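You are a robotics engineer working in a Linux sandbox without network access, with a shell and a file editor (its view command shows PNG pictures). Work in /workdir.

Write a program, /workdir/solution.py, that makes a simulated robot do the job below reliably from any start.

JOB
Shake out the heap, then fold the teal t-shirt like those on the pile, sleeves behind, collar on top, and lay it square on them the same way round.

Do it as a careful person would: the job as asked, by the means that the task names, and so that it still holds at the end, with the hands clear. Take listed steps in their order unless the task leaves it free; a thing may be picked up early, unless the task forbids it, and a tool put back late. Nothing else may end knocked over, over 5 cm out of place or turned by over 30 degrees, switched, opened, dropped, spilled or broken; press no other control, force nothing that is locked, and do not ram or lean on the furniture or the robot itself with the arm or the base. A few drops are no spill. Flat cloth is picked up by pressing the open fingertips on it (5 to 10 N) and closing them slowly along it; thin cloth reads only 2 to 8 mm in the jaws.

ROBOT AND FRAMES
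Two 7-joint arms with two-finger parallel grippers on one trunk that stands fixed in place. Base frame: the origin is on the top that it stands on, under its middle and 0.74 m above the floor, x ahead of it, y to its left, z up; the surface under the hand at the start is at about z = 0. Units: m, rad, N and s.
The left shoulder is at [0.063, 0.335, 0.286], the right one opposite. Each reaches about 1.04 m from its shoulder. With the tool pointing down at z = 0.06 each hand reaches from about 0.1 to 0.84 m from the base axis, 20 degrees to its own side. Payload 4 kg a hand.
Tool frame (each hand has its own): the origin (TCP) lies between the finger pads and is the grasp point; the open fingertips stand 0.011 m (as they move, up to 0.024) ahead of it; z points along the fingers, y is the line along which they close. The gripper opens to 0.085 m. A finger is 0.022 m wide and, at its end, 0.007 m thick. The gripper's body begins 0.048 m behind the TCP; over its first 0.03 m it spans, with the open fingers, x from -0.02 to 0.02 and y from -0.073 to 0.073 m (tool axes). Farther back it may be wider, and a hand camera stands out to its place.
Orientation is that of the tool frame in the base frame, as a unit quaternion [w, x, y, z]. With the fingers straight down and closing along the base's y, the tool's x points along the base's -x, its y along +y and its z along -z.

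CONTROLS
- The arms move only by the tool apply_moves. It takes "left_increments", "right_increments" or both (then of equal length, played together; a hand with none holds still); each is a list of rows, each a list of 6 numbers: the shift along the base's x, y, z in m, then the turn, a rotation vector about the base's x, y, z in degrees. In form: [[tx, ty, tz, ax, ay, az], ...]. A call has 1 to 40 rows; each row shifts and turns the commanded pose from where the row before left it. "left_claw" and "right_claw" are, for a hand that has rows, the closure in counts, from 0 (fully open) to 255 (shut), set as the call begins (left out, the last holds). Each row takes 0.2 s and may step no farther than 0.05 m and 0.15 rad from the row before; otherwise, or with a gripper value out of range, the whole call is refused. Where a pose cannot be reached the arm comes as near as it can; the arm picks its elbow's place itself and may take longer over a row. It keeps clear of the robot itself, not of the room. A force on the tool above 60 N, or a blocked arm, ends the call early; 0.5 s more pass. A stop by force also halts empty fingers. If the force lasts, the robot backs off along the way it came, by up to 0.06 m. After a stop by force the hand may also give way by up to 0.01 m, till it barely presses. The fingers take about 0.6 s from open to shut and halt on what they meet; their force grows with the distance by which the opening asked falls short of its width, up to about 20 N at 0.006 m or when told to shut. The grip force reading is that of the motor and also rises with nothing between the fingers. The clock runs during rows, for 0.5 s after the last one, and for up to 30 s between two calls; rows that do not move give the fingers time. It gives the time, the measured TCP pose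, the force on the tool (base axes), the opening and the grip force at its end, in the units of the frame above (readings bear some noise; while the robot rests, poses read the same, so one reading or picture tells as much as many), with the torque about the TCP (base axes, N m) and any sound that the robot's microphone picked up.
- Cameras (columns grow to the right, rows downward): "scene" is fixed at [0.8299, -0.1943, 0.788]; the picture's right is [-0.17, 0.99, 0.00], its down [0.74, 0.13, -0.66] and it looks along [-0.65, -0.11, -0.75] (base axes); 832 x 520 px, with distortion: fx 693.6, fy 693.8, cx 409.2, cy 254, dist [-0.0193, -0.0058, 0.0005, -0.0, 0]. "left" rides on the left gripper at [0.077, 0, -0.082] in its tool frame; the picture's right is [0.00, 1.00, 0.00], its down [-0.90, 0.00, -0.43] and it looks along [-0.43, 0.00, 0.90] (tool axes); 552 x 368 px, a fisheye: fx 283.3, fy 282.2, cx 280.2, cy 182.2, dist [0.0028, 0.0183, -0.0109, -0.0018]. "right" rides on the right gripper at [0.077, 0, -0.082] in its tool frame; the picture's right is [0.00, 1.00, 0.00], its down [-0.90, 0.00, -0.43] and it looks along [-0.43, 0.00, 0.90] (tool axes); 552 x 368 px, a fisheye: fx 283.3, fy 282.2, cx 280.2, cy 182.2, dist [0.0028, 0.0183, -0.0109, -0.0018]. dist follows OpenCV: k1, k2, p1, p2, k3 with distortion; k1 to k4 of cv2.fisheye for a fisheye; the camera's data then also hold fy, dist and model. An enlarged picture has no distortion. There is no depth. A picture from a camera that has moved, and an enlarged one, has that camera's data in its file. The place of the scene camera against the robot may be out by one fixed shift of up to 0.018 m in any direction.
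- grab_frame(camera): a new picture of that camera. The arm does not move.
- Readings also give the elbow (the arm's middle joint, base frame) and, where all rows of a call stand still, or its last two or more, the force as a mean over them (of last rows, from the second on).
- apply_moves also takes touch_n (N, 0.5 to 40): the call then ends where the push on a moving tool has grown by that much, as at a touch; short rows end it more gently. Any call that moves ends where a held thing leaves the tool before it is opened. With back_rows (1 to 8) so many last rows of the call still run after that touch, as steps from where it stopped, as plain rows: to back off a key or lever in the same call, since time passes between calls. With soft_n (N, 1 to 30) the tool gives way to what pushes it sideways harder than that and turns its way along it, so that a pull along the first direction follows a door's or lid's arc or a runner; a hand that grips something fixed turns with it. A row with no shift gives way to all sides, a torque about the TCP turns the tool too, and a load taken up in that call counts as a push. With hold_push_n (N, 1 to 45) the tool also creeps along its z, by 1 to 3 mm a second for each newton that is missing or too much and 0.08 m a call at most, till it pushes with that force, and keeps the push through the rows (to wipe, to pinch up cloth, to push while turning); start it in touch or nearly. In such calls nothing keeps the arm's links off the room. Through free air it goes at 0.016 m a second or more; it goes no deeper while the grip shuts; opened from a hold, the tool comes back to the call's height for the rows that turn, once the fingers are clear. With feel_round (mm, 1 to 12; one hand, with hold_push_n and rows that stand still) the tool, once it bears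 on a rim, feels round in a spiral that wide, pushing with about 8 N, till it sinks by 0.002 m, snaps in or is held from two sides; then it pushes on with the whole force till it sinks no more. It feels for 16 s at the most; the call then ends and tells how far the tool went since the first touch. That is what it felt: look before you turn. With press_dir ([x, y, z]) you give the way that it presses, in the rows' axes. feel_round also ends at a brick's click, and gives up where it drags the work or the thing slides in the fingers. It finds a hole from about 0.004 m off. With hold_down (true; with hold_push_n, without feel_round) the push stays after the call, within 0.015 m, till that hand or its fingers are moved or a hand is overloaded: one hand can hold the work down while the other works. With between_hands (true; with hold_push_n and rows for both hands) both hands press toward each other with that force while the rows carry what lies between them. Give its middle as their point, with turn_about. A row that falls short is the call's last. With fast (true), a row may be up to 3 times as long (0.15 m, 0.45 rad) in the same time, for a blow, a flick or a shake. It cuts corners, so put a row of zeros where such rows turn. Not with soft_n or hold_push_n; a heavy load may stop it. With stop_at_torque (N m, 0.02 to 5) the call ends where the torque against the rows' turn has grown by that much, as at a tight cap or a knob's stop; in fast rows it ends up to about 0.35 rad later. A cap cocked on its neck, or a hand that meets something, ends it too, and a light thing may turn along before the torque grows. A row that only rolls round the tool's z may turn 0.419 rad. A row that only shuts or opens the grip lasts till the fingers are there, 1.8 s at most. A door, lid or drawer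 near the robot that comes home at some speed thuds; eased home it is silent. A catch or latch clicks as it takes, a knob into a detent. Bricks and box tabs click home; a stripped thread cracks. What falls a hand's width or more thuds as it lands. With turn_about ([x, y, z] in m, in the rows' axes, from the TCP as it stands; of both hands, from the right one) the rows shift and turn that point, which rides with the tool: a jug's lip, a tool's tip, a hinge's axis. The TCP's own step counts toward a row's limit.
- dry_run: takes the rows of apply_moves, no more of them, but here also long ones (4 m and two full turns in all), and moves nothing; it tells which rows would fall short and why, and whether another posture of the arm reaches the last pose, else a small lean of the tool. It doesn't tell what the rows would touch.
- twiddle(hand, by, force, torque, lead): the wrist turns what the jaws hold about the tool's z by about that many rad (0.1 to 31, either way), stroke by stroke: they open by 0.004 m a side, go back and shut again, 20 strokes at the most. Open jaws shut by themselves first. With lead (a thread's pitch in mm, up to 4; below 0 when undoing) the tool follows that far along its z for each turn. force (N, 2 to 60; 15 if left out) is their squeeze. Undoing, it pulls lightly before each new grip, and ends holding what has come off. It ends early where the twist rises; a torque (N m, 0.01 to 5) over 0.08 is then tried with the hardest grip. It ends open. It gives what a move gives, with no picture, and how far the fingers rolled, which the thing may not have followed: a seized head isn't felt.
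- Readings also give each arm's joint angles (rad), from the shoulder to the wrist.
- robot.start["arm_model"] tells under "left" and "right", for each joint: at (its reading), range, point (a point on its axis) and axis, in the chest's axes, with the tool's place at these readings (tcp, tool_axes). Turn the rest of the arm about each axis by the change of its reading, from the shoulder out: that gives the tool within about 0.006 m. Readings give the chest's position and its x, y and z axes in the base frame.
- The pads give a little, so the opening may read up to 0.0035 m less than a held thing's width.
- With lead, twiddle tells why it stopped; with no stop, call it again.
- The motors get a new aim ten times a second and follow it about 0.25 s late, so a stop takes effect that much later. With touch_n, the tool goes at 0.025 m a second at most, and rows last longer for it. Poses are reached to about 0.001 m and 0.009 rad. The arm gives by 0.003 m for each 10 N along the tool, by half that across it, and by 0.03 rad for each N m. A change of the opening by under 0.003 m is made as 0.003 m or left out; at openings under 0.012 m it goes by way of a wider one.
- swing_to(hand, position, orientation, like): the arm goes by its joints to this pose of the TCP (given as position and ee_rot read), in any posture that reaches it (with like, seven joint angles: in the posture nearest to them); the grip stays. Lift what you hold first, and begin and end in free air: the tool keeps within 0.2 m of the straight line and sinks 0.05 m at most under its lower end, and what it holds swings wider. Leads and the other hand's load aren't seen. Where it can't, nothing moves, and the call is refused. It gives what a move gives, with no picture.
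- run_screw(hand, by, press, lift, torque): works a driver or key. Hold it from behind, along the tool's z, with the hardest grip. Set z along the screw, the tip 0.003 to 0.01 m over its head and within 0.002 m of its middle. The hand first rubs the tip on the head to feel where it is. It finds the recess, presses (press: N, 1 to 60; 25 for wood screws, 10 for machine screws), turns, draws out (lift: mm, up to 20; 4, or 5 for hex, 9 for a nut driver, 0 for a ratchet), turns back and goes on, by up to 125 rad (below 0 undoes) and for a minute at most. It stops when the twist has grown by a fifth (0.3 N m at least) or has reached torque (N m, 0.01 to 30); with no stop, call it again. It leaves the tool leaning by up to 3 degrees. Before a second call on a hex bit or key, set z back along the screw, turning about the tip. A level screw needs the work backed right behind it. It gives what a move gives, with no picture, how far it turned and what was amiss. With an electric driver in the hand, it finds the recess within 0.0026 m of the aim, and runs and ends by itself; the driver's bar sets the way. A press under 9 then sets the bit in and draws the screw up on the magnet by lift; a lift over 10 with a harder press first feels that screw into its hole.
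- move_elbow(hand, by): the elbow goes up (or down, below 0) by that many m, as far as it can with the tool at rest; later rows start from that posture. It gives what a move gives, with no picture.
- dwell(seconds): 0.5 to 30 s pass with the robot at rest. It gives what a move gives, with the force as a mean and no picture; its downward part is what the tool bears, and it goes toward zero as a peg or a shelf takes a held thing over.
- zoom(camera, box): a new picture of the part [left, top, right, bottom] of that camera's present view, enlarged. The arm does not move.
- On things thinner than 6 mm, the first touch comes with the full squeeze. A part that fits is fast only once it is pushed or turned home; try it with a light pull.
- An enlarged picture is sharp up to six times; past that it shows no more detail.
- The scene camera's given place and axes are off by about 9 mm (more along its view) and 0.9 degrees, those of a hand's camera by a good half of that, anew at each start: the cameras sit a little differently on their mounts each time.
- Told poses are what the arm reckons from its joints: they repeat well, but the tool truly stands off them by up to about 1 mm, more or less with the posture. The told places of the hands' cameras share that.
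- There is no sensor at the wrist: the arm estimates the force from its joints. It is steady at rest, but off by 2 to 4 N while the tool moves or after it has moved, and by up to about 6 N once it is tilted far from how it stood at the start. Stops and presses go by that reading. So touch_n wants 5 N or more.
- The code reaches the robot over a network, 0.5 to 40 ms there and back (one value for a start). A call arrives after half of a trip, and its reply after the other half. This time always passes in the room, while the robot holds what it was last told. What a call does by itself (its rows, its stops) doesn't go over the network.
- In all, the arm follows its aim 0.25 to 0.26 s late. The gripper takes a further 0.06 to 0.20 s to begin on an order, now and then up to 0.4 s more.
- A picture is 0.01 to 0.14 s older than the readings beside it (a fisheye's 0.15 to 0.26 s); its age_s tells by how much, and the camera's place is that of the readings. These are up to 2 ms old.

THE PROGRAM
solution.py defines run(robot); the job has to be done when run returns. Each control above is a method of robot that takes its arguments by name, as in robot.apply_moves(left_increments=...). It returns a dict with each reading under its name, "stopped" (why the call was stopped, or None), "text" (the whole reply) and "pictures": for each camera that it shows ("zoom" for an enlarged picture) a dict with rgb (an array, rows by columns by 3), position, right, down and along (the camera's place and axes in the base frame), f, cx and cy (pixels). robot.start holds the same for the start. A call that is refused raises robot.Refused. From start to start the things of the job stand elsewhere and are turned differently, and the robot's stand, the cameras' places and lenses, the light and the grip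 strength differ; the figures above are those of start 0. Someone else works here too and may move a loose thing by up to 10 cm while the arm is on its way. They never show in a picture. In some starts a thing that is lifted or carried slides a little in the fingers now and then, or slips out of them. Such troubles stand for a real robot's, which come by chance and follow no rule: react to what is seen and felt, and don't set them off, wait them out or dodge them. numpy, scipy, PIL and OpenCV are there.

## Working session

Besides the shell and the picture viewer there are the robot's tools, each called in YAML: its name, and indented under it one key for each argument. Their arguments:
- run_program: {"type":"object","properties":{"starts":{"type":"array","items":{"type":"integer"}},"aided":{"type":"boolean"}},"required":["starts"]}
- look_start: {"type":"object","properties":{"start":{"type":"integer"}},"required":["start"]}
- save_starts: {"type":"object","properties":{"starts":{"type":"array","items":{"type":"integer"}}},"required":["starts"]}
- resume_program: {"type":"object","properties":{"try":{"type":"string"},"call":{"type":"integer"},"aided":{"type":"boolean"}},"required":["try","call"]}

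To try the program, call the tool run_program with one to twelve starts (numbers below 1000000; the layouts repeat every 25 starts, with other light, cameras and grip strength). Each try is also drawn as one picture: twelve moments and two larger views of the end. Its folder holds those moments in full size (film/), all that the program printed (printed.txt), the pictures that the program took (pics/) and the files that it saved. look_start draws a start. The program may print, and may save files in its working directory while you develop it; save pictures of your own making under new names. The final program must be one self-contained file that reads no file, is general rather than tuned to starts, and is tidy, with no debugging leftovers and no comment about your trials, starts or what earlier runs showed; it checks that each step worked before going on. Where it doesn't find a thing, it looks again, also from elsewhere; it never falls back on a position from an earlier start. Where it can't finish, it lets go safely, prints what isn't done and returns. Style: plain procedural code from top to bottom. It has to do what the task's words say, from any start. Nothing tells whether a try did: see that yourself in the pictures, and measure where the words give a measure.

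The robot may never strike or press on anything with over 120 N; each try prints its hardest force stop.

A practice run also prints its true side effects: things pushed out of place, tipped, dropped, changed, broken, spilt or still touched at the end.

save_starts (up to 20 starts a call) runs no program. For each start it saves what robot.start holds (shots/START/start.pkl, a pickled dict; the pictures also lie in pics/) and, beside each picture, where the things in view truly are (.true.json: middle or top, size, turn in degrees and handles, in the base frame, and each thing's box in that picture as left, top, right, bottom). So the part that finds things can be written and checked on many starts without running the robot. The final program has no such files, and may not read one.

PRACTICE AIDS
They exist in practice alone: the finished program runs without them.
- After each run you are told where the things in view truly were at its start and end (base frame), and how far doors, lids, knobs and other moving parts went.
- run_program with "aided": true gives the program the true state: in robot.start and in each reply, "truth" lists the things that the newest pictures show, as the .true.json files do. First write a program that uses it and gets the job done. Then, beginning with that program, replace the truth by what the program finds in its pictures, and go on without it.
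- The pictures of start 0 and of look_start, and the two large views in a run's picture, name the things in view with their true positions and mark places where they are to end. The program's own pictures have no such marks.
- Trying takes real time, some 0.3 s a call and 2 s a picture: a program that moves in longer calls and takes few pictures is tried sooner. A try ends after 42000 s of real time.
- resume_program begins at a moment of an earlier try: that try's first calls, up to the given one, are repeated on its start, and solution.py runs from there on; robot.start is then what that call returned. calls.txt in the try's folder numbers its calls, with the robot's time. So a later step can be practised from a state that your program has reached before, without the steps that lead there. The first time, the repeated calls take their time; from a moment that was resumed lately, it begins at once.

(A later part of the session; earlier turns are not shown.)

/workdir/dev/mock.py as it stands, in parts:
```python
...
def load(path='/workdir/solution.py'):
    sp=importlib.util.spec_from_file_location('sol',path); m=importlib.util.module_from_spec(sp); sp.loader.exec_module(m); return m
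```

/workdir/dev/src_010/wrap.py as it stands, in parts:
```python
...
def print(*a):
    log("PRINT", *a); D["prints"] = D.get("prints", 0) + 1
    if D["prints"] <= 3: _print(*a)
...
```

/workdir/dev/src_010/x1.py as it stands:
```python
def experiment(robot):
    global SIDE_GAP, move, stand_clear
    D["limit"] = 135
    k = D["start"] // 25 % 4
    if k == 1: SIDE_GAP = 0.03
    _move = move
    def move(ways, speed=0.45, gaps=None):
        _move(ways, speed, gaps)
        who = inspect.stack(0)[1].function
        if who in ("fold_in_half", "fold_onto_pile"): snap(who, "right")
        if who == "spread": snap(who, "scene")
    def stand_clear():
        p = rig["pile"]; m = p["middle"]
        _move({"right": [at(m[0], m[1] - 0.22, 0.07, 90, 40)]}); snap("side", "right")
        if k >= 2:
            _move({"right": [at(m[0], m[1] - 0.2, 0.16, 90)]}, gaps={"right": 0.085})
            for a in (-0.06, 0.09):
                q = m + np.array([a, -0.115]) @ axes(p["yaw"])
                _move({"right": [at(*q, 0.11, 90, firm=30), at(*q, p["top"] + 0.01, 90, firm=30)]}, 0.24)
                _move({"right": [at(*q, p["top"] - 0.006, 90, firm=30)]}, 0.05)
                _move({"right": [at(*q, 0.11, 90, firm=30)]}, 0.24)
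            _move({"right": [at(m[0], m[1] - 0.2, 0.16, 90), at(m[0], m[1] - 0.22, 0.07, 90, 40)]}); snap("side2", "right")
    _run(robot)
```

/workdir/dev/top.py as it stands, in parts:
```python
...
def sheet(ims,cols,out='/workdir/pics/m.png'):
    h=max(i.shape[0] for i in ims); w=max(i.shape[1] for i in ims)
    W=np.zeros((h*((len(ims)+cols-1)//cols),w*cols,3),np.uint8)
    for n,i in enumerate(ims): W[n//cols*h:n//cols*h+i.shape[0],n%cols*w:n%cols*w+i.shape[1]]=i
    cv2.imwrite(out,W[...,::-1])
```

```bash
cd /workdir; cat src/wrap.py; echo ------; cat src/x1.py; echo -----; cat dev/lg.sh; echo ----; cat dev/rev.py; echo ----; cat dev/top.py; echo ----; cat dev/off.py
```

```text
# ======================= dev wrapper =======================
import os, time, pickle, inspect
np.set_printoptions(precision=3, suppress=True, linewidth=220, legacy="1.25")
_run = run
D = dict(n=0, calls=0, t0=time.time(), limit=1e9)
class Stop(Exception): pass
def log(*a):
    with open("log.txt", "a") as f: _print(*a, file=f)
_print = print
def print(*a):
    log("PRINT", *a); D["prints"] = D.get("prints", 0) + 1
    if D["prints"] <= 3: _print(*a)
def short(v):
    if isinstance(v, dict): return {k: short(x) for k, x in v.items()} if "rgb" not in v else "pic"
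    if isinstance(v, np.ndarray): return np.round(v, 4).tolist() if v.size < 20 else "arr"
    if isinstance(v, (list, tuple)): return [short(x) for x in v]
    if isinstance(v, (float, np.floating)): return round(float(v), 4)
    return v
class Proxy:
    def __init__(s, r):
        s.r = r; s.Refused = r.Refused; s.start = r.start
        if "arm_model" not in s.start:
            z = pickle.load(open("/workdir/shots/0/start.pkl", "rb")); s.start = {**z, **s.start}
    def __getattr__(s, name):
        def f(**k):
            try: r = getattr(s.r, name)(**k)
            except s.Refused as e:
                log("   !! refused", name, e); raise
            D["calls"] += 1
            with open("trace.pkl", "ab") as o: pickle.dump((name, k, {x: r[x] for x in r if x not in ("pictures", "truth")}), o)
            who = [x.function for x in inspect.stack(0)[1:] if x.function not in ("play", "follow", "move", "f", "g", "take_picture")][:2]
            if name == "grab_frame":
                D["n"] += 1; cam = k["camera"]; tag = f"p{D['n']:03d}_{cam}_{D.pop('tag', None) or who[-1]}"
                pickle.dump((dict(r["pictures"][cam], hand=cam, mount=rig["mount"].get(cam)), r.get("truth")), open(tag + ".pkl", "wb"))
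                log("  ", tag, "call", D["calls"], *[(t["own_corners"], t["neck"], t["lies_open"], t["top_z"]) for t in r.get("truth") or [] if "neck" in t])
            else:
                log(f"[{time.time()-D['t0']:.0f}s t={r['t']:.1f} c{D['calls']}] {'' if name == 'apply_moves' else name} {'<'.join(who)}", *[f"| {h[0]} {np.array(r[h+'_position'])} F{np.round(r[h+'_ft_force']).astype(int)} g{r[h+'_finger_gap']*1000:.1f}/{r[h+'_gripper_force']:.0f} q{np.round(r[h+'_joint angles'],1)}" for h in HANDS])
                if r["stopped"]: log("   !! stopped", r["stopped"])
                for key in r:
                    if "reach" in key or "sound" in key or "slid" in key: log("   !!", key, r[key])
                new = {x for x in set(r) - D.setdefault("keys", set(r)) if "mean" not in x and "reach" not in x}
                if new: log("   !! new keys", {x: r[x] for x in new})
                if r["t"] > D["limit"]: raise Stop()
            return r
        return f
def traced(name):
    fn = globals()[name]
    def g(*a, **k):
        r = fn(*a, **k); log("  ->", name, short(r)); return r
    globals()[name] = g
def snap(tag, *cams):
    for c in cams: D["tag"] = tag; rig["robot"].grab_frame(camera=c)
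def run(robot):
    D["start"] = int(os.getcwd().split("start")[-1].split("_")[0])
    for n in ("find_pile", "true_up_camera", "find_table_edge", "find_tip", "grip_on_tip", "find_shoulders", "find_half_fold", "take_lowest_corner", "lies_square"):
        if n in globals(): traced(n)
    try:
        experiment(Proxy(robot))
    except Stop:
        print("dev time limit")
    log("mount", rig["mount"]["right"])
------
def experiment(robot):
    global SIDE_GAP, move, stand_clear, shake, lies_square
    _shake, _sq = shake, lies_square
    def lies_square(): _sq(); return True
    def shake(hand):
        D["shakes"] = D.get("shakes", 0) + 1
        if D["shakes"] > 1: raise Stop()
        _shake(hand)
    D["limit"] = 215
    k = D["start"] // 25 % 4
    if k == 1: SIDE_GAP = 0.03
    _move = move
    def move(ways, speed=0.45, gaps=None):
        _move(ways, speed, gaps)
        who = inspect.stack(0)[1].function
        if who in ("fold_in_half", "fold_onto_pile"): snap(who, "right")
        if who == "spread": snap(who, "scene")
    def stand_clear():
        if "edge" not in rig or any(map(holds, HANDS)): return
        p = rig["pile"]; m = p["middle"]
        _move({"right": [at(m[0], m[1] - 0.22, 0.07, 90, 40)]}); snap("side", "right")
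        if k >= 2:
            _move({"right": [at(m[0], m[1] - 0.2, 0.16, 90)]}, gaps={"right": 0.085})
            for a in (-0.06, 0.09):
                q = m + np.array([a, -0.115]) @ axes(p["yaw"])
                _move({"right": [at(*q, 0.11, 90, firm=30), at(*q, p["top"] + 0.01, 90, firm=30)]}, 0.24)
                _move({"right": [at(*q, p["top"] - 0.006, 90, firm=30)]}, 0.05)
                _move({"right": [at(*q, 0.11, 90, firm=30)]}, 0.24)
            _move({"right": [at(m[0], m[1] - 0.2, 0.16, 90), at(m[0], m[1] - 0.22, 0.07, 90, 40)]}); snap("side2", "right")
    _run(robot)
-----
#!/bin/bash
# compact log
grep -v "new keys" /workdir/runs/$1/log.txt | awk '{k=$0; sub(/^\[[^]]*\]/,"",k); gsub(/F\[[^]]*\]/,"",k); if (k!=p) print; p=k}' | sed -e 's/F\[[^]]*\] //g' -e 's/  */ /g' | cut -c1-${2:-260}
----
import sys,glob; sys.path.insert(0,'/workdir/dev')
from top import *
rows=[]
for d in sorted(sum([glob.glob('/workdir/runs/'+a+'*') for a in sys.argv[1:]],[])):
    fs=sorted(glob.glob(d+'/p*_next_step.pkl'))
    ims=[top(f,(0.08,0.62,-0.82,-0.02),0.004,0.002) for f in (fs[:1]+fs[1:][-2:])]
    ims+=[np.zeros((270,400,3),np.uint8)]*(3-len(ims))
    f=sorted(glob.glob(d+'/p*lies_square.pkl'))
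    ims.append(top(f[-1],(0.08,0.62,-0.13,0.35),0.046,0.002) if f else np.zeros((270,240,3),np.uint8))
    rows.append(np.hstack([i[:270] for i in ims]))
sheet(rows,1)
----
import sys,pickle
sys.path.insert(0,'/workdir/dev')
from l1 import *
def top(f,box,z,res=0.001,truth=True):
    p,T=pickle.load(open(f,'rb'))
    im=ortho(p,*box,z=z,res=res)
    im=np.ascontiguousarray(np.clip(255*(im/255.)**0.75,0,255).astype(np.uint8))
    px=lambda q:(int(round((q[1]-box[2])/res)),int(round((q[0]-box[0])/res)))
    for x in np.arange(np.ceil(box[0]*10)/10,box[1],0.1):
        cv2.putText(im,'%.1f'%x,(2,px((x,0))[1]),0,0.4,(255,0,0))
        for y in np.arange(np.ceil(box[2]*10)/10,box[3],0.1):
            cv2.drawMarker(im,px((x,y)),(255,0,0),cv2.MARKER_CROSS,5); cv2.putText(im,'%.1f'%y,(px((0,y))[0],12),0,0.4,(255,0,0))
    for t in (T or []) if truth else []:
        if 'own_corners' in t:
            for i,q in enumerate(t['own_corners']+[t['neck']]): cv2.putText(im,'hhssn'[i],px(q),0,0.5,(255,255,0)); cv2.circle(im,px(q),2,(255,255,0),-1)
        elif t['centre'][2]>0.02:
            R=RZ(t['yaw'])[:2,:2]
            c=[px(V(*t['centre'][:2])+R@V(a*t['size'][0]/2,b*t['size'][1]/2)) for a,b in((1,1),(1,-1),(-1,-1),(-1,1))]
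            cv2.polylines(im,[np.array(c)],True,(255,0,255))
    cv2.putText(im,'/'.join(f.split('/')[-2:])[:-4],(30,im.shape[0]-6),0,0.45,(255,0,0))
    return im
def sheet(ims,cols,out='/workdir/pics/m.png'):
    h=max(i.shape[0] for i in ims); w=max(i.shape[1] for i in ims)
    W=np.zeros((h*((len(ims)+cols-1)//cols),w*cols,3),np.uint8)
    for n,i in enumerate(ims): W[n//cols*h:n//cols*h+i.shape[0],n%cols*w:n%cols*w+i.shape[1]]=i
    cv2.imwrite(out,W[...,::-1])
----
import sys,glob,pickle; sys.path.insert(0,'/workdir/dev'); sys.path.insert(0,'/workdir/src')
import numpy as np, cv2
import sol as m
from top import top,sheet
np.set_printoptions(precision=3,suppress=True,linewidth=200,legacy='1.25')
m.rig.update(mount={'left':np.zeros(6),'right':np.zeros(6)},edge=0.576,shoulder={'left':np.array([.06,.33,.286]),'right':np.array([.06,-.33,.286])})
def pic(f):
    p,T=pickle.load(open(f,'rb'))
    if p.get('mount') is not None: m.rig['mount'][p['hand']]=p['mount']
    return p,T
def setup(d):
    fs=sorted(glob.glob(d+'/p*_right_*.pkl')); p=pickle.load(open(fs[0],'rb'))[0]; pic(fs[-1])
    m.rig['pile']=m.find_pile(p,0.036); return m.rig['pile']
```

```bash
cd /workdir; sed -i '/new = {x for x/d;/if new: log/d' src/wrap.py; ls runs/014_start107; dev/lg.sh 014_start107 330 | sed -e 's/q\[[^]]*\]//g' | tail -48
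```

```text
calls.txt
film
film.png
log.txt
p001_right_measure_pile.pkl
p002_right_run.pkl
p003_right_run.pkl
p004_right_run.pkl
p005_right_run.pkl
p006_right_survey.pkl
p007_right_see_heap.pkl
p008_right_shake_out.pkl
p009_scene_spread.pkl
p010_scene_spread.pkl
p011_right_next_step.pkl
p012_right_fold_in_half.pkl
p013_right_fold_in_half.pkl
p014_right_fold_in_half.pkl
p015_right_next_step.pkl
p016_right_measure_pile.pkl
p017_right_fold_onto_pile.pkl
p018_right_fold_onto_pile.pkl
p019_right_fold_onto_pile.pkl
p020_right_lies_square.pkl
p021_right_side.pkl
pics
printed.txt
solution.py
trace.pkl
[623s t=94.3 c51] pinch<fold_in_half | l [ 0.235 -0.142 0.154] g40.1/0  | r [ 0.502 -0.441 0.155] g39.4/0 
[624s t=97.1 c52] swing_to swing<untwist | l [ 0.234 -0.143 0.154] g40.1/0  | r [ 0.502 -0.441 0.155] g39.4/0 
[628s t=98.2 c53] pinch<fold_in_half | l [ 0.235 -0.143 0.036] g40.1/0  | r [ 0.502 -0.441 0.036] g39.4/0 
[638s t=99.1 c54] pinch<fold_in_half | l [ 0.234 -0.145 0.024] g40.1/1  | r [ 0.503 -0.441 0.025] g40.1/1 
[654s t=100.3 c55] pinch<fold_in_half | l [ 0.234 -0.145 0.026] g2.7/39  | r [ 0.502 -0.441 0.027] g2.7/38 
[663s t=101.1 c56] set_jaws<pinch | l [ 0.234 -0.145 0.026] g2.7/38  | r [ 0.502 -0.441 0.027] g2.7/39 
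[698s t=104.3 c57] fold_in_half<next_step | l [ 0.272 -0.177 0.649] g2.7/38  | r [ 0.27 -0.582 0.652] g2.7/39 
 p012_right_fold_in_half call 58 ([[0.281, -0.654, 0.036], [0.261, -0.242, 0.03], [0.339, -0.18, 0.491], [0.342, -0.604, 0.523]], [0.32, -0.388, 0.632], 0.1, 0.659)
[704s t=105.0 c59] set_jaws<fold_in_half | l [ 0.272 -0.177 0.649] g2.7/39  | r [ 0.27 -0.582 0.652] g2.7/39 
[736s t=108.8 c60] fold_in_half<next_step | l [ 0.573 -0.183 0.352] g2.7/39  | r [ 0.576 -0.588 0.354] g2.7/39 
 p013_right_fold_in_half call 61 ([[0.261, -0.656, 0.002], [0.262, -0.227, 0.002], [0.655, -0.186, 0.205], [0.64, -0.622, 0.212]], [0.62, -0.389, 0.326], 0.5, 0.351)
[767s t=111.9 c62] fold_in_half<next_step | l [ 0.242 -0.19 0.031] g2.7/38  | r [ 0.241 -0.589 0.03 ] g2.7/38 
 p014_right_fold_in_half call 63 ([[0.231, -0.657, 0.002], [0.234, -0.228, 0.001], [0.374, -0.197, 0.029], [0.368, -0.589, 0.027]], [0.216, -0.385, 0.024], 0.46, 0.047)
[780s t=113.2 c64] set_jaws<let_go | l [ 0.242 -0.189 0.03 ] g34.7/0  | r [ 0.241 -0.59 0.03 ] g34.7/0 
[789s t=114.5 c65] let_go<fold_in_half | l [ 0.242 -0.19 0.175] g34.7/0  | r [ 0.241 -0.59 0.174] g34.7/0 
[792s t=117.1 c66] look_down<next_step | l [0.38 0.098 0.323] g85.3/0  | r [ 0.429 -0.391 0.484] g84.7/0 
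[793s t=118.1 c67] dwell look_down<next_step | l [0.38 0.099 0.323] g85.3/0  | r [ 0.429 -0.391 0.484] g84.7/0 
 p015_right_next_step call 68 ([[0.231, -0.647, 0.002], [0.234, -0.229, 0.001], [0.375, -0.199, 0.028], [0.369, -0.588, 0.025]], [0.172, -0.387, 0.002], 0.49, 0.038)
 -> find_pile {'middle': [0.3704, 0.1194], 'yaw': 0.6281, 'length': 0.3474, 'width': 0.2952, 'top': 0.0366, 'print': [[0.3847, 0.0942], [0.3851, 0.1707]], 'near': -0.03}
 -> find_half_fold {'fold': [0.5242, -0.3938], 'yaw': -0.4049, 'length': 0.3609, 'skew': -0.065}
[795s t=121.3 c69] look_down<measure_pile | l [0.44 0.439 0.324] g85.3/0  | r [0.351 0.13 0.445] g84.7/0 
[796s t=122.3 c70] dwell look_down<measure_pile | l [0.44 0.439 0.324] g85.3/0  | r [0.351 0.13 0.444] g84.7/0 
 p016_right_measure_pile call 71 ([[0.231, -0.647, 0.002], [0.234, -0.229, 0.001], [0.375, -0.199, 0.028], [0.369, -0.588, 0.025]], [0.172, -0.387, 0.002], 0.49, 0.038)
 -> find_pile {'middle': [0.3686, 0.1307], 'yaw': 1.456, 'length': 0.3484, 'width': 0.2708, 'top': 0.0366, 'print': [[0.3842, 0.0939], [0.3845, 0.1712]], 'near': -0.01}
[798s t=125.9 c72] pinch<fold_onto_pile | l [ 0.5 -0.25 0.157] g40.5/0  | r [ 0.278 -0.251 0.156] g40.5/0 
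[799s t=127.4 c73] swing_to swing<untwist | l [ 0.498 -0.251 0.156] g40.5/0  | r [ 0.278 -0.251 0.156] g40.5/0 
[803s t=128.7 c74] pinch<fold_onto_pile | l [ 0.497 -0.253 0.038] g40.5/0  | r [ 0.28 -0.251 0.038] g40.5/0 
[812s t=129.6 c75] pinch<fold_onto_pile | l [ 0.499 -0.253 0.027] g40.8/1  | r [ 0.28 -0.251 0.027] g40.5/1 
[833s t=131.2 c76] pinch<fold_onto_pile | l [ 0.499 -0.254 0.029] g4.1/13  | r [ 0.281 -0.25 0.029] g4.4/13 
[844s t=131.9 c77] set_jaws<pinch | l [ 0.499 -0.254 0.029] g4.1/12  | r [ 0.281 -0.251 0.029] g4.4/13 
[907s t=137.7 c78] fold_onto_pile<next_step | l [0.515 0.183 0.551] g3.7/10  | r [0.294 0.167 0.55 ] g3.7/11 
 p017_right_fold_onto_pile call 79 ([[0.449, 0.148, 0.041], [0.442, 0.194, 0.25], [0.351, 0.21, 0.345], [0.331, 0.166, 0.046]], [0.227, 0.153, 0.373], 0.1, 0.541)
[921s t=139.2 c80] set_jaws<fold_onto_pile | l [0.515 0.183 0.551] g3.7/10  | r [0.293 0.168 0.55 ] g3.7/10 
[950s t=141.8 c81] fold_onto_pile<next_step | l [ 0.524 -0.027 0.337] g3.7/11  | r [ 0.302 -0.035 0.337] g3.7/10 
 p018_right_fold_onto_pile call 82 ([[0.441, 0.168, 0.043], [0.447, 0.019, 0.058], [0.35, 0.016, 0.13], [0.332, 0.165, 0.04]], [0.235, -0.065, 0.162], 0.22, 0.328)
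[989s t=144.8 c83] fold_onto_pile<next_step | l [0.517 0.258 0.075] g3.7/10  | r [0.296 0.253 0.074] g4.1/11 
 p019_right_fold_onto_pile call 84 ([[0.442, 0.169, 0.041], [0.448, 0.027, 0.062], [0.345, 0.08, 0.055], [0.332, 0.165, 0.04]], [0.212, 0.104, 0.043], 0.28, 0.102)
[1007s t=145.9 c85] set_jaws<let_go | l [0.517 0.258 0.075] g30.3/0  | r [0.295 0.253 0.074] g29.9/0 
[1024s t=146.9 c86] let_go<fold_onto_pile | l [0.518 0.259 0.174] g30.3/0  | r [0.296 0.251 0.174] g29.9/0 
[1032s t=148.5 c87] look_down<lies_square | l [0.44 0.441 0.324] g84.7/0  | r [0.35 0.131 0.444] g85.3/0 
[1032s t=149.5 c88] dwell look_down<lies_square | l [0.44 0.44 0.324] g84.7/0  | r [0.35 0.131 0.443] g85.3/0 
 p020_right_lies_square call 89 ([[0.442, 0.169, 0.041], [0.447, 0.025, 0.059], [0.344, 0.078, 0.052], [0.332, 0.165, 0.04]], [0.212, 0.104, 0.041], 0.29, 0.101)
 -> find_pile {'middle': [0.3809, 0.1291], 'yaw': 1.8315, 'length': 0.3782, 'width': 0.2727, 'top': 0.0466, 'print': [[0.3785, 0.0802], [0.3824, 0.1603]], 'near': -0.01}
 -> lies_square False
[1035s t=152.6 c90] stand_clear<run | l [0.44 0.44 0.324] g84.7/0  | r [ 0.368 -0.101 0.089] g85.3/0 
 p021_right_side call 91 ([[0.442, 0.169, 0.041], [0.447, 0.025, 0.059], [0.344, 0.078, 0.052], [0.332, 0.165, 0.04]], [0.212, 0.104, 0.041], 0.29, 0.101)
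PRINT The shirt lies folded on the pile.
mount [ 0.004 -0.001 -0.004 0.003 0.003 0.007]
```

```bash
cd /workdir; cat dev/mont.py; cat dev/l1.py | head -60; python3 dev/rev.py 014
```

```text
import sys
from PIL import Image, ImageDraw
import os
# usage: mont.py cols width files...
cols=int(sys.argv[1]); w=int(sys.argv[2]); fs=sys.argv[3:]
ims=[Image.open(f).convert('RGB') for f in fs]
h=max(int(w*i.height/i.width) for i in ims)
W=Image.new('RGB',(cols*w,((len(ims)+cols-1)//cols)*h))
for n,(i,f) in enumerate(zip(ims,fs)):
    j=i.resize((w,int(w*i.height/i.width)),Image.LANCZOS)
    ImageDraw.Draw(j).text((3,3),os.path.basename(f),fill=(255,255,0))
    W.paste(j,(n%cols*w,n//cols*h))
W.save('/workdir/pics/m.png')
import time, pickle, os
import numpy as np
import cv2
from scipy.spatial.transform import Rotation as Rot

HANDS = ("left", "right")
S = {}
np.set_printoptions(precision=3, suppress=True, linewidth=200)

def log(*a):
    with open("log.txt", "a") as f: print(*a, file=f)
def V(*a): return np.array(a, float)
def unit(v): return np.asarray(v, float) / (np.linalg.norm(v) + 1e-12)
def rot(axis, deg): return cv2.Rodrigues(np.radians(deg) * unit(axis))[0]
def RZ(d): return rot([0,0,1], d)
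def RY(d): return rot([0,1,0], d)
def RX(d): return rot([1,0,0], d)
def rotvec(R): return Rot.from_matrix(R).as_rotvec()
def bearing(v): return np.degrees(np.arctan2(v[1], v[0]))
def tool(yaw, tilt=0, toward=None):
    """camera side toward the bearing yaw; fingers lean by tilt from straight down toward the bearing toward"""
    toward = yaw if toward is None else toward
    return RZ(toward) @ RY(-tilt) @ RZ(yaw - toward) @ np.diag([1.0, -1, -1])
def measured(h):
    r = S["last"]; q = r[h + "_ee_rot"]
    return np.array(r[h + "_position"]), Rot.from_quat([q[1], q[2], q[3], q[0]]).as_matrix()
def begin(robot):
    S.update(robot=robot, last=robot.start, n=0, t0=time.time(), calls=0)
    S["cmd"] = {h: measured(h) for h in HANDS}
    set_arms(robot.start if "arm_model" in robot.start else pickle.load(open("/workdir/shots/0/start.pkl", "rb")))
def show(tag=""):
    r = S["last"]
    log(f"[{time.time()-S['t0']:.0f}s t={r['t']:.1f} call {S['calls']}] {tag} stop={r['stopped']}")
    for h in HANDS:
        log("   ", h[0], V(*r[h+"_position"]), "F", r[h+"_ft_force"], "gap", r[h+"_finger_gap"], r[h+"_gripper_force"], "q", np.round(r[h+"_joint angles"], 2))
    for k in r:
        if "reach" in k or "short" in k: log("    !!", k, r[k])
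def rows_for(ways, speed, turn, ease=True):
    n = max(len(w) for w in ways.values())
    pts = {}
    for h, w in ways.items():
        pts[h] = [S["cmd"][h]]
        for p, R in list(w) + [(None, None)] * (n - len(w)):
            pts[h].append((pts[h][-1][0] if p is None else np.array(p, float), pts[h][-1][1] if R is None else R))
    cost = [max(max(np.linalg.norm(w[i+1][0] - w[i][0]) / (0.2 * speed), np.linalg.norm(rotvec(w[i+1][1] @ w[i][1].T)) / (0.2 * turn)) for w in pts.values()) + 1e-6 for i in range(n)]
    at = np.r_[0, np.cumsum(cost)]
    k = max(1, int(np.ceil(at[-1] + (1 if ease and at[-1] > 3 else 0) - 1e-3)))
    wgt = np.ones(k)
    if ease and at[-1] > 3: wgt[0] = wgt[-1] = 0.5
    s = np.interp(np.cumsum(wgt) / wgt.sum() * at[-1], at, np.arange(n + 1))
    rows = {}
    for h, w in pts.items():
        rows[h] = []; p0, R0 = w[0]
        for x in s:
            i = min(int(x), n - 1); f = x - i
            p = w[i][0] + f * (w[i+1][0] - w[i][0]); R = cv2.Rodrigues(f * rotvec(w[i+1][1] @ w[i][1].T))[0] @ w[i][1]
            rows[h].append([float(v) for v in np.r_[p - p0, np.degrees(rotvec(R @ R0.T))]]); p0, R0 = p, R
    return rows, {h: w[-1] for h, w in pts.items()}
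def go(left=None, right=None, speed=0.245, turn=0.72, ease=True, **kw):
    ways = {h: ([g] if isinstance(g, tuple) else g) for h, g in (("left", left), ("right", right)) if g is not None}
```

View /workdir/pics/m.png

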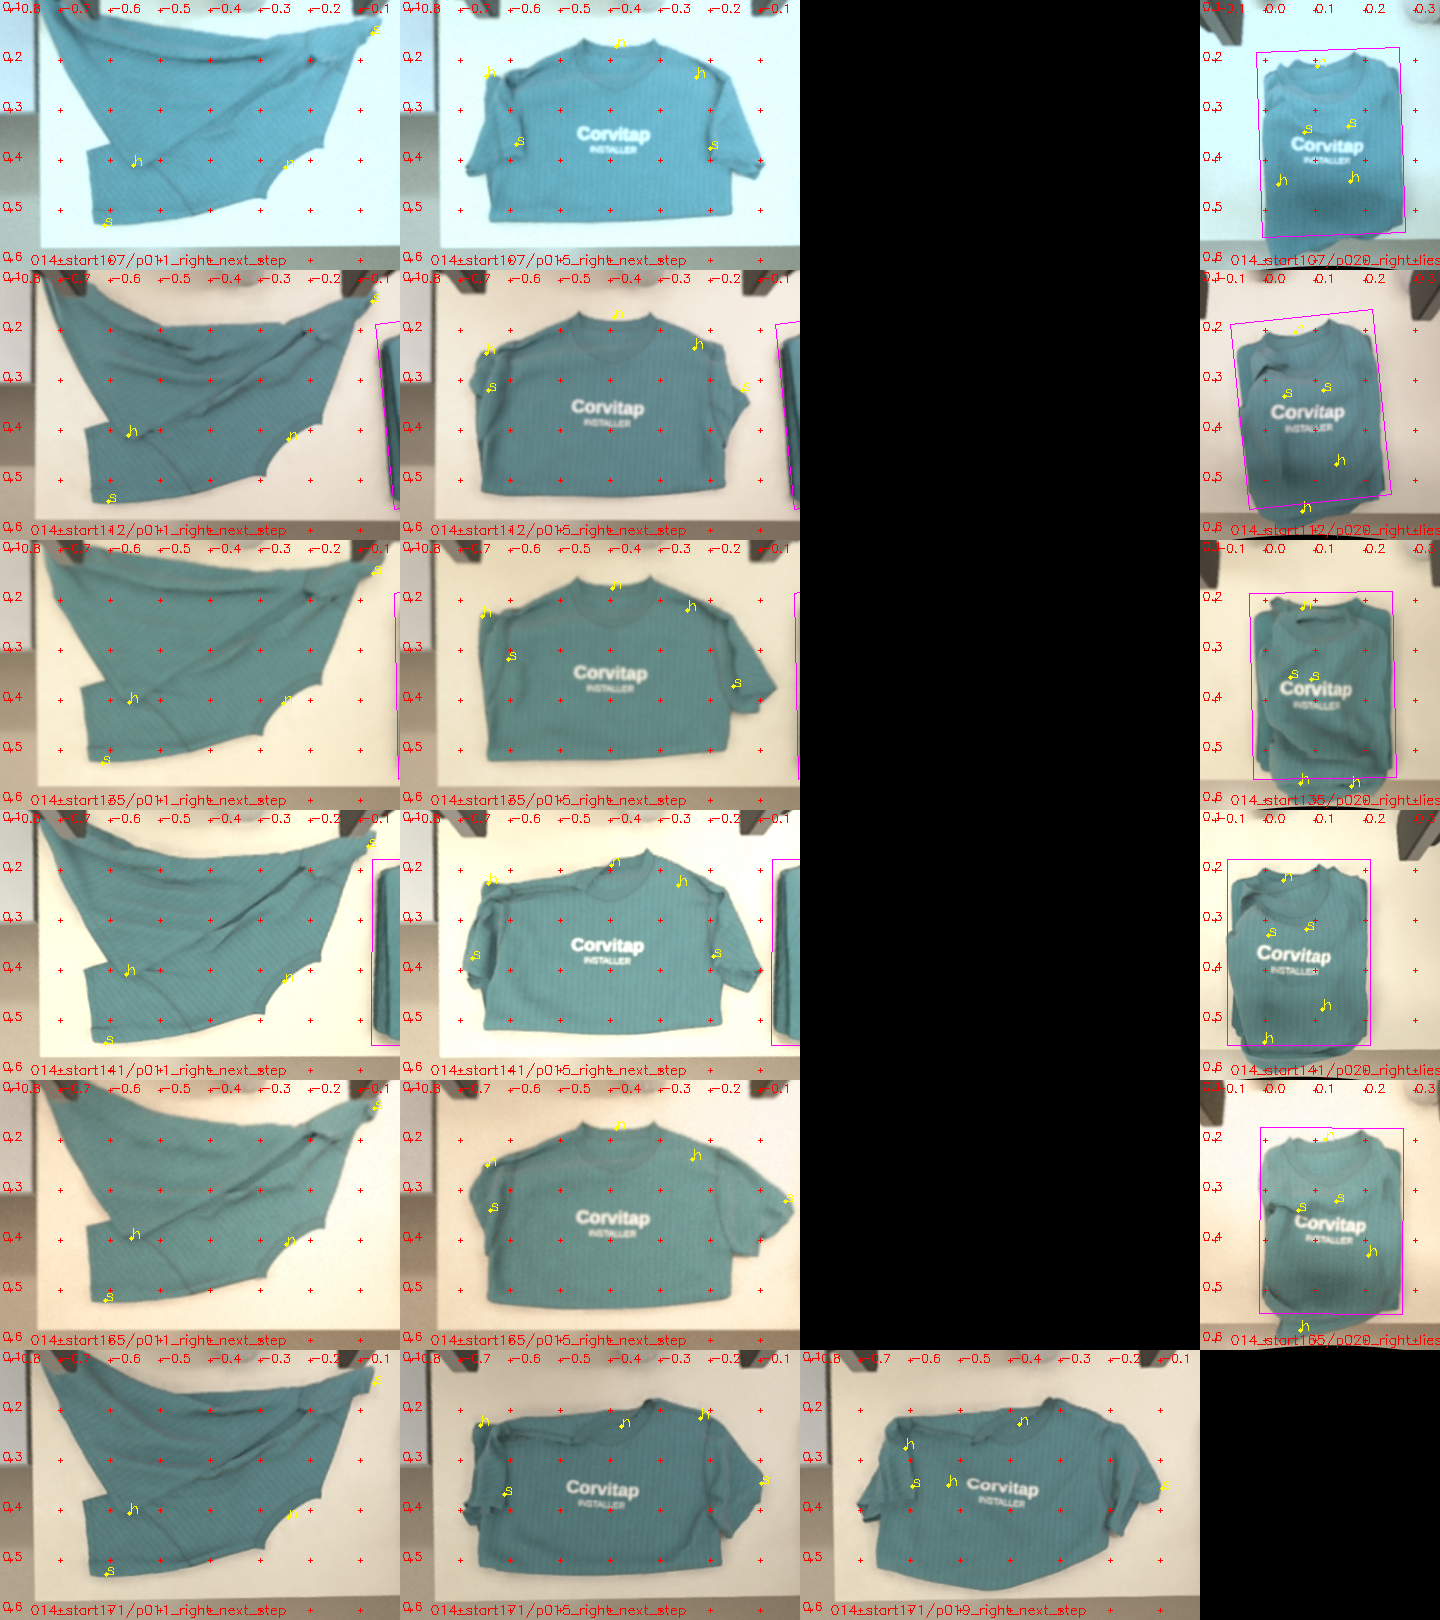

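```bash
cd /workdir; for r in 014_start112 014_start135 014_start141 014_start165; do echo $r; grep -E "p01[2-9]|p02" runs/$r/log.txt | cut -c1-200; done; ls runs/008_start0 runs/009_start5; grep -E "^ +p0" runs/008_start0/log.txt | cut -c1-220 | tail -12;  grep -E "^ +p0" runs/009_start5/log.txt | cut -c1-220 | tail -12
```

```text
014_start112
   p012_right_fold_in_half call 57 ([[0.268, -0.65, 0.04], [0.258, -0.216, 0.034], [0.306, -0.134, 0.481], [0.232, -0.652, 0.51]], [0.319, -0.387, 0.633], 0.11, 0.665)
   p013_right_fold_in_half call 60 ([[0.276, -0.652, 0.005], [0.261, -0.228, 0.004], [0.595, -0.106, 0.194], [0.528, -0.638, 0.205]], [0.622, -0.39, 0.325], 0.49, 0.355)
   p014_right_fold_in_half call 62 ([[0.244, -0.651, 0.001], [0.236, -0.232, 0.001], [0.321, -0.135, 0.012], [0.32, -0.643, 0.007]], [0.204, -0.388, 0.033], 0.45, 0.055)
   p015_right_next_step call 67 ([[0.246, -0.648, 0.002], [0.236, -0.233, 0.002], [0.32, -0.135, 0.011], [0.32, -0.644, 0.006]], [0.174, -0.391, 0.002], 0.48, 0.042)
   p016_right_measure_pile call 70 ([[0.246, -0.648, 0.002], [0.236, -0.233, 0.002], [0.32, -0.135, 0.011], [0.32, -0.644, 0.006]], [0.174, -0.391, 0.002], 0.48, 0.042)
   p017_right_fold_onto_pile call 78 ([[0.467, 0.138, 0.043], [0.553, 0.186, 0.208], [0.312, 0.194, 0.345], [0.317, 0.143, 0.053]], [0.214, 0.121, 0.372], 0.11, 0.546)
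   p018_right_fold_onto_pile call 81 ([[0.467, 0.142, 0.042], [0.565, 0.058, 0.03], [0.336, -0.014, 0.13], [0.321, 0.117, 0.041]], [0.241, -0.099, 0.16], 0.24, 0.331)
   p019_right_fold_onto_pile call 83 ([[0.466, 0.142, 0.042], [0.561, 0.076, 0.02], [0.33, 0.039, 0.065], [0.321, 0.116, 0.04]], [0.205, 0.061, 0.041], 0.28, 0.112)
   p020_right_lies_square call 88 ([[0.467, 0.142, 0.043], [0.562, 0.075, 0.021], [0.331, 0.038, 0.064], [0.321, 0.116, 0.04]], [0.205, 0.06, 0.041], 0.28, 0.111)
   p021_right_side call 90 ([[0.467, 0.142, 0.043], [0.562, 0.075, 0.021], [0.331, 0.038, 0.064], [0.321, 0.116, 0.04]], [0.205, 0.06, 0.041], 0.28, 0.111)
014_start135
   p012_right_fold_in_half call 58 ([[0.265, -0.653, 0.037], [0.207, -0.214, 0.031], [0.314, -0.124, 0.494], [0.226, -0.636, 0.51]], [0.323, -0.388, 0.629], 0.13, 0.656)
   p013_right_fold_in_half call 61 ([[0.273, -0.659, 0.002], [0.249, -0.238, 0.002], [0.629, -0.157, 0.2], [0.527, -0.639, 0.208]], [0.627, -0.389, 0.315], 0.48, 0.352)
   p014_right_fold_in_half call 63 ([[0.224, -0.652, 0.003], [0.225, -0.244, 0.002], [0.372, -0.153, 0.021], [0.315, -0.602, 0.006]], [0.216, -0.387, 0.036], 0.46, 0.06)
   p015_right_next_step call 68 ([[0.231, -0.656, 0.002], [0.221, -0.246, 0.002], [0.373, -0.154, 0.021], [0.319, -0.604, 0.005]], [0.176, -0.396, 0.002], 0.48, 0.038)
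   p016_right_measure_pile call 71 ([[0.231, -0.656, 0.002], [0.221, -0.246, 0.002], [0.373, -0.154, 0.021], [0.319, -0.604, 0.005]], [0.176, -0.396, 0.002], 0.48, 0.038)
   p017_right_fold_onto_pile call 80 ([[0.562, 0.168, 0.03], [0.584, 0.112, 0.207], [0.359, 0.216, 0.338], [0.367, 0.096, 0.052]], [0.236, 0.179, 0.354], 0.12, 0.539)
   p018_right_fold_onto_pile call 83 ([[0.569, 0.169, 0.016], [0.579, 0.01, -0.006], [0.357, 0.012, 0.122], [0.359, 0.091, 0.042]], [0.226, -0.021, 0.15], 0.26, 0.324)
   p019_right_fold_onto_pile call 85 ([[0.573, 0.172, 0.013], [0.565, 0.069, -0.055], [0.354, 0.052, 0.062], [0.359, 0.092, 0.041]], [0.216, 0.077, 0.041], 0.26, 0.108)
   p020_right_lies_square call 90 ([[0.573, 0.172, 0.013], [0.566, 0.071, -0.056], [0.354, 0.05, 0.059], [0.359, 0.092, 0.041]], [0.215, 0.075, 0.041], 0.26, 0.106)
   p021_right_side call 93 ([[0.573, 0.172, 0.013], [0.566, 0.071, -0.056], [0.354, 0.05, 0.059], [0.359, 0.092, 0.041]], [0.215, 0.075, 0.041], 0.26, 0.106)
014_start141
   p012_right_fold_in_half call 57 ([[0.241, -0.659, 0.034], [0.261, -0.265, 0.031], [0.326, -0.198, 0.495], [0.342, -0.619, 0.521]], [0.323, -0.398, 0.631], 0.11, 0.657)
   p013_right_fold_in_half call 60 ([[0.252, -0.642, 0.002], [0.256, -0.252, 0.004], [0.635, -0.187, 0.201], [0.639, -0.629, 0.207]], [0.629, -0.4, 0.32], 0.51, 0.349)
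   p014_right_fold_in_half call 62 ([[0.225, -0.645, 0.002], [0.232, -0.261, 0.002], [0.37, -0.193, 0.025], [0.373, -0.677, 0.012]], [0.202, -0.397, 0.034], 0.47, 0.049)
   p015_right_next_step call 67 ([[0.226, -0.643, 0.002], [0.23, -0.264, 0.002], [0.371, -0.194, 0.024], [0.375, -0.675, 0.008]], [0.19, -0.398, 0.018], 0.48, 0.038)
   p016_right_measure_pile call 70 ([[0.226, -0.643, 0.002], [0.23, -0.264, 0.002], [0.371, -0.194, 0.024], [0.375, -0.675, 0.008]], [0.19, -0.398, 0.018], 0.48, 0.038)
   p017_right_fold_onto_pile call 78 ([[0.479, 0.111, 0.044], [0.562, 0.047, 0.205], [0.347, 0.173, 0.344], [0.326, 0.078, 0.053]], [0.231, 0.12, 0.368], 0.12, 0.543)
   p018_right_fold_onto_pile call 81 ([[0.479, 0.112, 0.043], [0.544, -0.016, 0.019], [0.337, -0.023, 0.131], [0.319, 0.081, 0.045]], [0.25, -0.119, 0.152], 0.24, 0.328)
   p019_right_fold_onto_pile call 83 ([[0.478, 0.114, 0.045], [0.544, -0.001, 0.016], [0.33, 0.007, 0.069], [0.319, 0.082, 0.04]], [0.221, 0.037, 0.045], 0.27, 0.107)
   p020_right_lies_square call 88 ([[0.478, 0.113, 0.045], [0.544, -0.001, 0.016], [0.33, 0.006, 0.069], [0.319, 0.082, 0.04]], [0.221, 0.036, 0.044], 0.27, 0.106)
   p021_right_side call 90 ([[0.478, 0.113, 0.045], [0.544, -0.001, 0.016], [0.33, 0.006, 0.069], [0.319, 0.082, 0.04]], [0.221, 0.036, 0.044], 0.27, 0.106)
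014_start165
   p012_right_fold_in_half call 58 ([[0.281, -0.648, 0.038], [0.271, -0.228, 0.031], [0.331, -0.155, 0.487], [0.257, -0.651, 0.513]], [0.325, -0.384, 0.62], 0.11, 0.655)
   p013_right_fold_in_half call 61 ([[0.279, -0.648, 0.002], [0.266, -0.234, 0.002], [0.631, -0.155, 0.192], [0.531, -0.633, 0.208]], [0.628, -0.386, 0.307], 0.48, 0.352)
   p014_right_fold_in_half call 63 ([[0.251, -0.646, 0.001], [0.24, -0.235, 0.001], [0.322, -0.049, 0.008], [0.339, -0.639, 0.006]], [0.215, -0.382, 0.025], 0.48, 0.05)
   p015_right_next_step call 68 ([[0.251, -0.645, 0.002], [0.239, -0.236, 0.002], [0.322, -0.049, 0.008], [0.339, -0.639, 0.006]], [0.176, -0.388, 0.002], 0.51, 0.046)
   p016_right_measure_pile call 71 ([[0.251, -0.645, 0.002], [0.239, -0.236, 0.002], [0.322, -0.049, 0.008], [0.339, -0.639, 0.006]], [0.176, -0.388, 0.002], 0.51, 0.046)
   p017_right_fold_onto_pile call 79 ([[0.435, 0.21, 0.042], [0.543, 0.173, 0.197], [0.339, 0.206, 0.332], [0.33, 0.139, 0.058]], [0.214, 0.188, 0.383], 0.11, 0.543)
   p018_right_fold_onto_pile call 82 ([[0.429, 0.206, 0.045], [0.581, 0.037, 0.005], [0.339, 0.009, 0.12], [0.322, 0.143, 0.04]], [0.222, -0.071, 0.173], 0.2, 0.328)
   p019_right_fold_onto_pile call 84 ([[0.431, 0.207, 0.043], [0.581, 0.069, -0.008], [0.338, 0.068, 0.058], [0.322, 0.143, 0.04]], [0.198, 0.12, 0.041], 0.28, 0.118)
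   p020_right_lies_square call 89 ([[0.431, 0.207, 0.043], [0.581, 0.069, -0.008], [0.339, 0.067, 0.058], [0.322, 0.143, 0.04]], [0.198, 0.12, 0.041], 0.28, 0.118)
   p021_right_side call 91 ([[0.431, 0.207, 0.043], [0.581, 0.069, -0.008], [0.339, 0.067, 0.058], [0.322, 0.143, 0.04]], [0.198, 0.12, 0.041], 0.28, 0.118)
   p022_right_side2 call 101 ([[0.431, 0.207, 0.043], [0.581, 0.07, -0.009], [0.339, 0.068, 0.058], [0.322, 0.143, 0.04]], [0.198, 0.121, 0.041], 0.29, 0.105)
runs/008_start0:
calls.txt
film
film.png
log.txt
p001_right_diag.pkl
p001_right_diag.png
p002_scene_hang.pkl
p002_scene_hang.png
p003_left_.pkl
p003_left_.png
p004_scene_turn.pkl
p004_scene_turn.png
p005_scene_laid.pkl
p005_scene_laid.png
p006_right_z.pkl
p006_right_z.png
p007_scene_z.pkl
p007_scene_z.png
p008_scene_side.pkl
p008_scene_side.png
p009_left_.pkl
p009_left_.png
p010_right_.pkl
p010_right_.png
p011_scene_over.pkl
p011_scene_over.png
p012_scene_turn.pkl
p012_scene_turn.png
p013_scene_laid.pkl
p013_scene_laid.png
p014_left_end.pkl
p014_left_end.png
p015_right_end.pkl
p015_right_end.png
p016_scene_end.pkl
p016_scene_end.png
pics
printed.txt
solution.py

runs/009_start5:
calls.txt
film
film.png
log.txt
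p001_right_diag.pkl
p001_right_diag.png
p002_scene_hang.pkl
p002_scene_hang.png
p003_left_.pkl
p003_left_.png
p004_scene_turn.pkl
p004_scene_turn.png
p005_scene_laid.pkl
p005_scene_laid.png
p006_right_z.pkl
p006_right_z.png
p007_scene_z.pkl
p007_scene_z.png
p008_scene_side.pkl
p008_scene_side.png
p009_left_.pkl
p009_left_.png
p010_right_.pkl
p010_right_.png
p011_scene_over.pkl
p011_scene_over.png
p012_scene_turn.pkl
p012_scene_turn.png
p013_scene_laid.pkl
p013_scene_laid.png
p014_left_end.pkl
p014_left_end.png
p015_right_end.pkl
p015_right_end.png
p016_scene_end.pkl
p016_scene_end.png
pics
printed.txt
solution.py
```

```bash
cd /workdir; cat > /tmp/a.py <<'E'
import glob,pickle,sys
sys.path.insert(0,'/workdir/dev')
from top import *
for d in ('008_start0','009_start5'):
    for f in sorted(glob.glob('/workdir/runs/'+d+'/p*.pkl')):
        p,T=pickle.load(open(f,'rb'))
        print(f[-24:],[(t['own_corners'],t['neck'],t['top_z']) for t in T if 'neck' in t])
print(T)
ims=[]
for d in ('008_start0','009_start5'):
    for n in ('p002_scene_hang','p011_scene_over','p016_scene_end'):
        p,T=pickle.load(open(f'/workdir/runs/{d}/{n}.pkl','rb')); ims.append(cv2.resize(p['rgb'],(640,400)))
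sheet(ims,3)
E
python3 /tmp/a.py
```

```text
art0/p001_right_diag.pkl [([[0.169, -0.746, 0.027], [0.352, -0.538, 0.015], [0.147, -0.09, 0.025], [0.497, -0.609, 0.012]], [0.379, -0.255, 0.002], 0.065)]
art0/p002_scene_hang.pkl [([[0.139, -0.572, 0.021], [0.238, -0.229, 0.015], [0.278, -0.185, 0.456], [0.29, -0.602, 0.492]], [0.258, -0.396, 0.647], 0.67)]
08_start0/p003_left_.pkl [([[0.146, -0.575, 0.02], [0.246, -0.231, 0.016], [0.276, -0.179, 0.456], [0.294, -0.6, 0.494]], [0.258, -0.396, 0.647], 0.67)]
art0/p004_scene_turn.pkl [([[0.199, -0.586, 0.01], [0.286, -0.226, 0.001], [0.582, -0.163, 0.14], [0.606, -0.594, 0.151]], [0.582, -0.398, 0.308], 0.33)]
art0/p005_scene_laid.pkl [([[0.158, -0.593, 0.004], [0.277, -0.227, 0.001], [0.39, -0.163, 0.027], [0.387, -0.608, 0.023]], [0.236, -0.398, 0.043], 0.059)]
_start0/p006_right_z.pkl [([[0.154, -0.59, 0.002], [0.286, -0.231, 0.001], [0.393, -0.164, 0.027], [0.387, -0.606, 0.022]], [0.196, -0.391, 0.032], 0.041)]
_start0/p007_scene_z.pkl [([[0.154, -0.59, 0.002], [0.286, -0.231, 0.001], [0.393, -0.164, 0.027], [0.387, -0.606, 0.022]], [0.196, -0.391, 0.032], 0.041)]
art0/p008_scene_side.pkl [([[0.41, -0.244, 0.022], [0.427, -0.175, 0.225], [0.295, -0.216, 0.346], [0.328, -0.275, 0.046]], [0.19, -0.272, 0.385], 0.543)]
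08_start0/p009_left_.pkl [([[0.41, -0.244, 0.022], [0.427, -0.175, 0.225], [0.295, -0.216, 0.346], [0.328, -0.275, 0.046]], [0.19, -0.273, 0.385], 0.543)]
8_start0/p010_right_.pkl [([[0.41, -0.245, 0.022], [0.428, -0.176, 0.225], [0.295, -0.217, 0.346], [0.328, -0.276, 0.046]], [0.19, -0.272, 0.385], 0.543)]
art0/p011_scene_over.pkl [([[0.482, 0.192, 0.041], [0.462, 0.24, 0.231], [0.355, 0.221, 0.357], [0.386, 0.161, 0.055]], [0.249, 0.172, 0.395], 0.552)]
art0/p012_scene_turn.pkl [([[0.479, 0.194, 0.044], [0.467, 0.077, 0.064], [0.371, 0.013, 0.136], [0.39, 0.163, 0.043]], [0.258, -0.047, 0.183], 0.335)]
art0/p013_scene_laid.pkl [([[0.481, 0.193, 0.041], [0.469, 0.092, 0.063], [0.37, 0.093, 0.056], [0.389, 0.164, 0.04]], [0.241, 0.127, 0.041], 0.097)]
start0/p014_left_end.pkl [([[0.481, 0.193, 0.041], [0.468, 0.09, 0.062], [0.37, 0.092, 0.054], [0.389, 0.164, 0.04]], [0.241, 0.127, 0.041], 0.096)]
tart0/p015_right_end.pkl [([[0.481, 0.193, 0.041], [0.468, 0.09, 0.062], [0.37, 0.092, 0.054], [0.389, 0.164, 0.04]], [0.241, 0.127, 0.041], 0.096)]
tart0/p016_scene_end.pkl [([[0.481, 0.193, 0.041], [0.468, 0.09, 0.062], [0.37, 0.092, 0.054], [0.389, 0.164, 0.04]], [0.241, 0.127, 0.041], 0.096)]
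art5/p001_right_diag.pkl [([[0.151, -0.76, 0.027], [0.347, -0.538, 0.015], [0.14, -0.089, 0.024], [0.506, -0.595, 0.011]], [0.37, -0.247, 0.002], 0.071)]
art5/p002_scene_hang.pkl [([[0.162, -0.642, 0.027], [0.184, -0.227, 0.023], [0.158, -0.184, 0.491], [0.221, -0.68, 0.513]], [0.267, -0.397, 0.615], 0.652)]
09_start5/p003_left_.pkl [([[0.171, -0.642, 0.025], [0.193, -0.226, 0.022], [0.159, -0.182, 0.491], [0.225, -0.679, 0.512]], [0.266, -0.397, 0.614], 0.652)]
art5/p004_scene_turn.pkl [([[0.218, -0.627, 0.002], [0.223, -0.238, 0.001], [0.498, -0.192, 0.165], [0.541, -0.672, 0.177]], [0.591, -0.4, 0.285], 0.319)]
art5/p005_scene_laid.pkl [([[0.192, -0.622, 0.002], [0.213, -0.236, 0.002], [0.331, -0.179, 0.001], [0.338, -0.639, 0.013]], [0.197, -0.398, 0.04], 0.057)]
_start5/p006_right_z.pkl [([[0.201, -0.623, 0.002], [0.211, -0.237, 0.002], [0.331, -0.18, 0.001], [0.344, -0.637, 0.014]], [0.185, -0.401, 0.005], 0.037)]
_start5/p007_scene_z.pkl [([[0.201, -0.623, 0.002], [0.211, -0.237, 0.002], [0.331, -0.18, 0.001], [0.344, -0.637, 0.014]], [0.185, -0.401, 0.005], 0.037)]
art5/p008_scene_side.pkl [([[0.2, -0.265, 0.109], [0.2, -0.24, 0.445], [0.307, -0.211, 0.344], [0.312, -0.279, 0.051]], [0.186, -0.295, 0.406], 0.546)]
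09_start5/p009_left_.pkl [([[0.201, -0.265, 0.109], [0.2, -0.24, 0.445], [0.307, -0.211, 0.344], [0.312, -0.281, 0.051]], [0.186, -0.294, 0.406], 0.546)]
9_start5/p010_right_.pkl [([[0.2, -0.265, 0.109], [0.2, -0.24, 0.445], [0.307, -0.211, 0.345], [0.312, -0.283, 0.051]], [0.186, -0.294, 0.406], 0.546)]
art5/p011_scene_over.pkl [([[0.259, 0.18, 0.117], [0.263, 0.196, 0.457], [0.37, 0.216, 0.353], [0.367, 0.139, 0.058]], [0.247, 0.152, 0.414], 0.554)]
art5/p012_scene_turn.pkl [([[0.256, 0.112, 0.044], [0.262, -0.022, 0.242], [0.375, 0.004, 0.133], [0.367, 0.163, 0.04]], [0.256, -0.066, 0.196], 0.336)]
art5/p013_scene_laid.pkl [([[0.256, 0.117, 0.041], [0.25, 0.185, 0.051], [0.375, 0.078, 0.051], [0.367, 0.163, 0.043]], [0.246, 0.13, 0.052], 0.081)]
start5/p014_left_end.pkl [([[0.256, 0.117, 0.041], [0.247, 0.183, 0.05], [0.375, 0.077, 0.05], [0.367, 0.163, 0.042]], [0.246, 0.127, 0.048], 0.079)]
tart5/p015_right_end.pkl [([[0.256, 0.117, 0.041], [0.247, 0.183, 0.05], [0.375, 0.077, 0.05], [0.367, 0.163, 0.042]], [0.246, 0.127, 0.048], 0.079)]
tart5/p016_scene_end.pkl [([[0.256, 0.117, 0.041], [0.247, 0.183, 0.05], [0.375, 0.077, 0.05], [0.367, 0.163, 0.042]], [0.246, 0.127, 0.048], 0.079)]
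[{'name': 'teal t-shirt', 'centre': [0.407, 0.125, 0.052], 'corners': [[0.561, 0.002, 0.053], [0.554, 0.262, 0.051], [0.265, 0.259, 0.056], [0.265, -0.015, 0.051]], 'top_z': 0.079, 'own_corners': [[0.256, 0.117, 0.041], [0.247, 0.183, 0.05], [0.375, 0.077, 0.05], [0.367, 0.163, 0.042]], 'lies_open': 0.26, 'neck': [0.246, 0.127, 0.048]}, {'name': 'folded teal t-shirt', 'centre': [0.37, 0.116, 0.029], 'size': [0.286, 0.372, 0.02], 'yaw': 91.0, 'tilt': 0, 'foot_top_z': [0.02, 0.039]}, {'name': 'folded teal t-shirt', 'centre': [0.353, 0.112, 0.009], 'size': [0.286, 0.372, 0.02], 'yaw': 88.0, 'tilt': 0, 'foot_top_z': [-0.004, 0.022]}]
```

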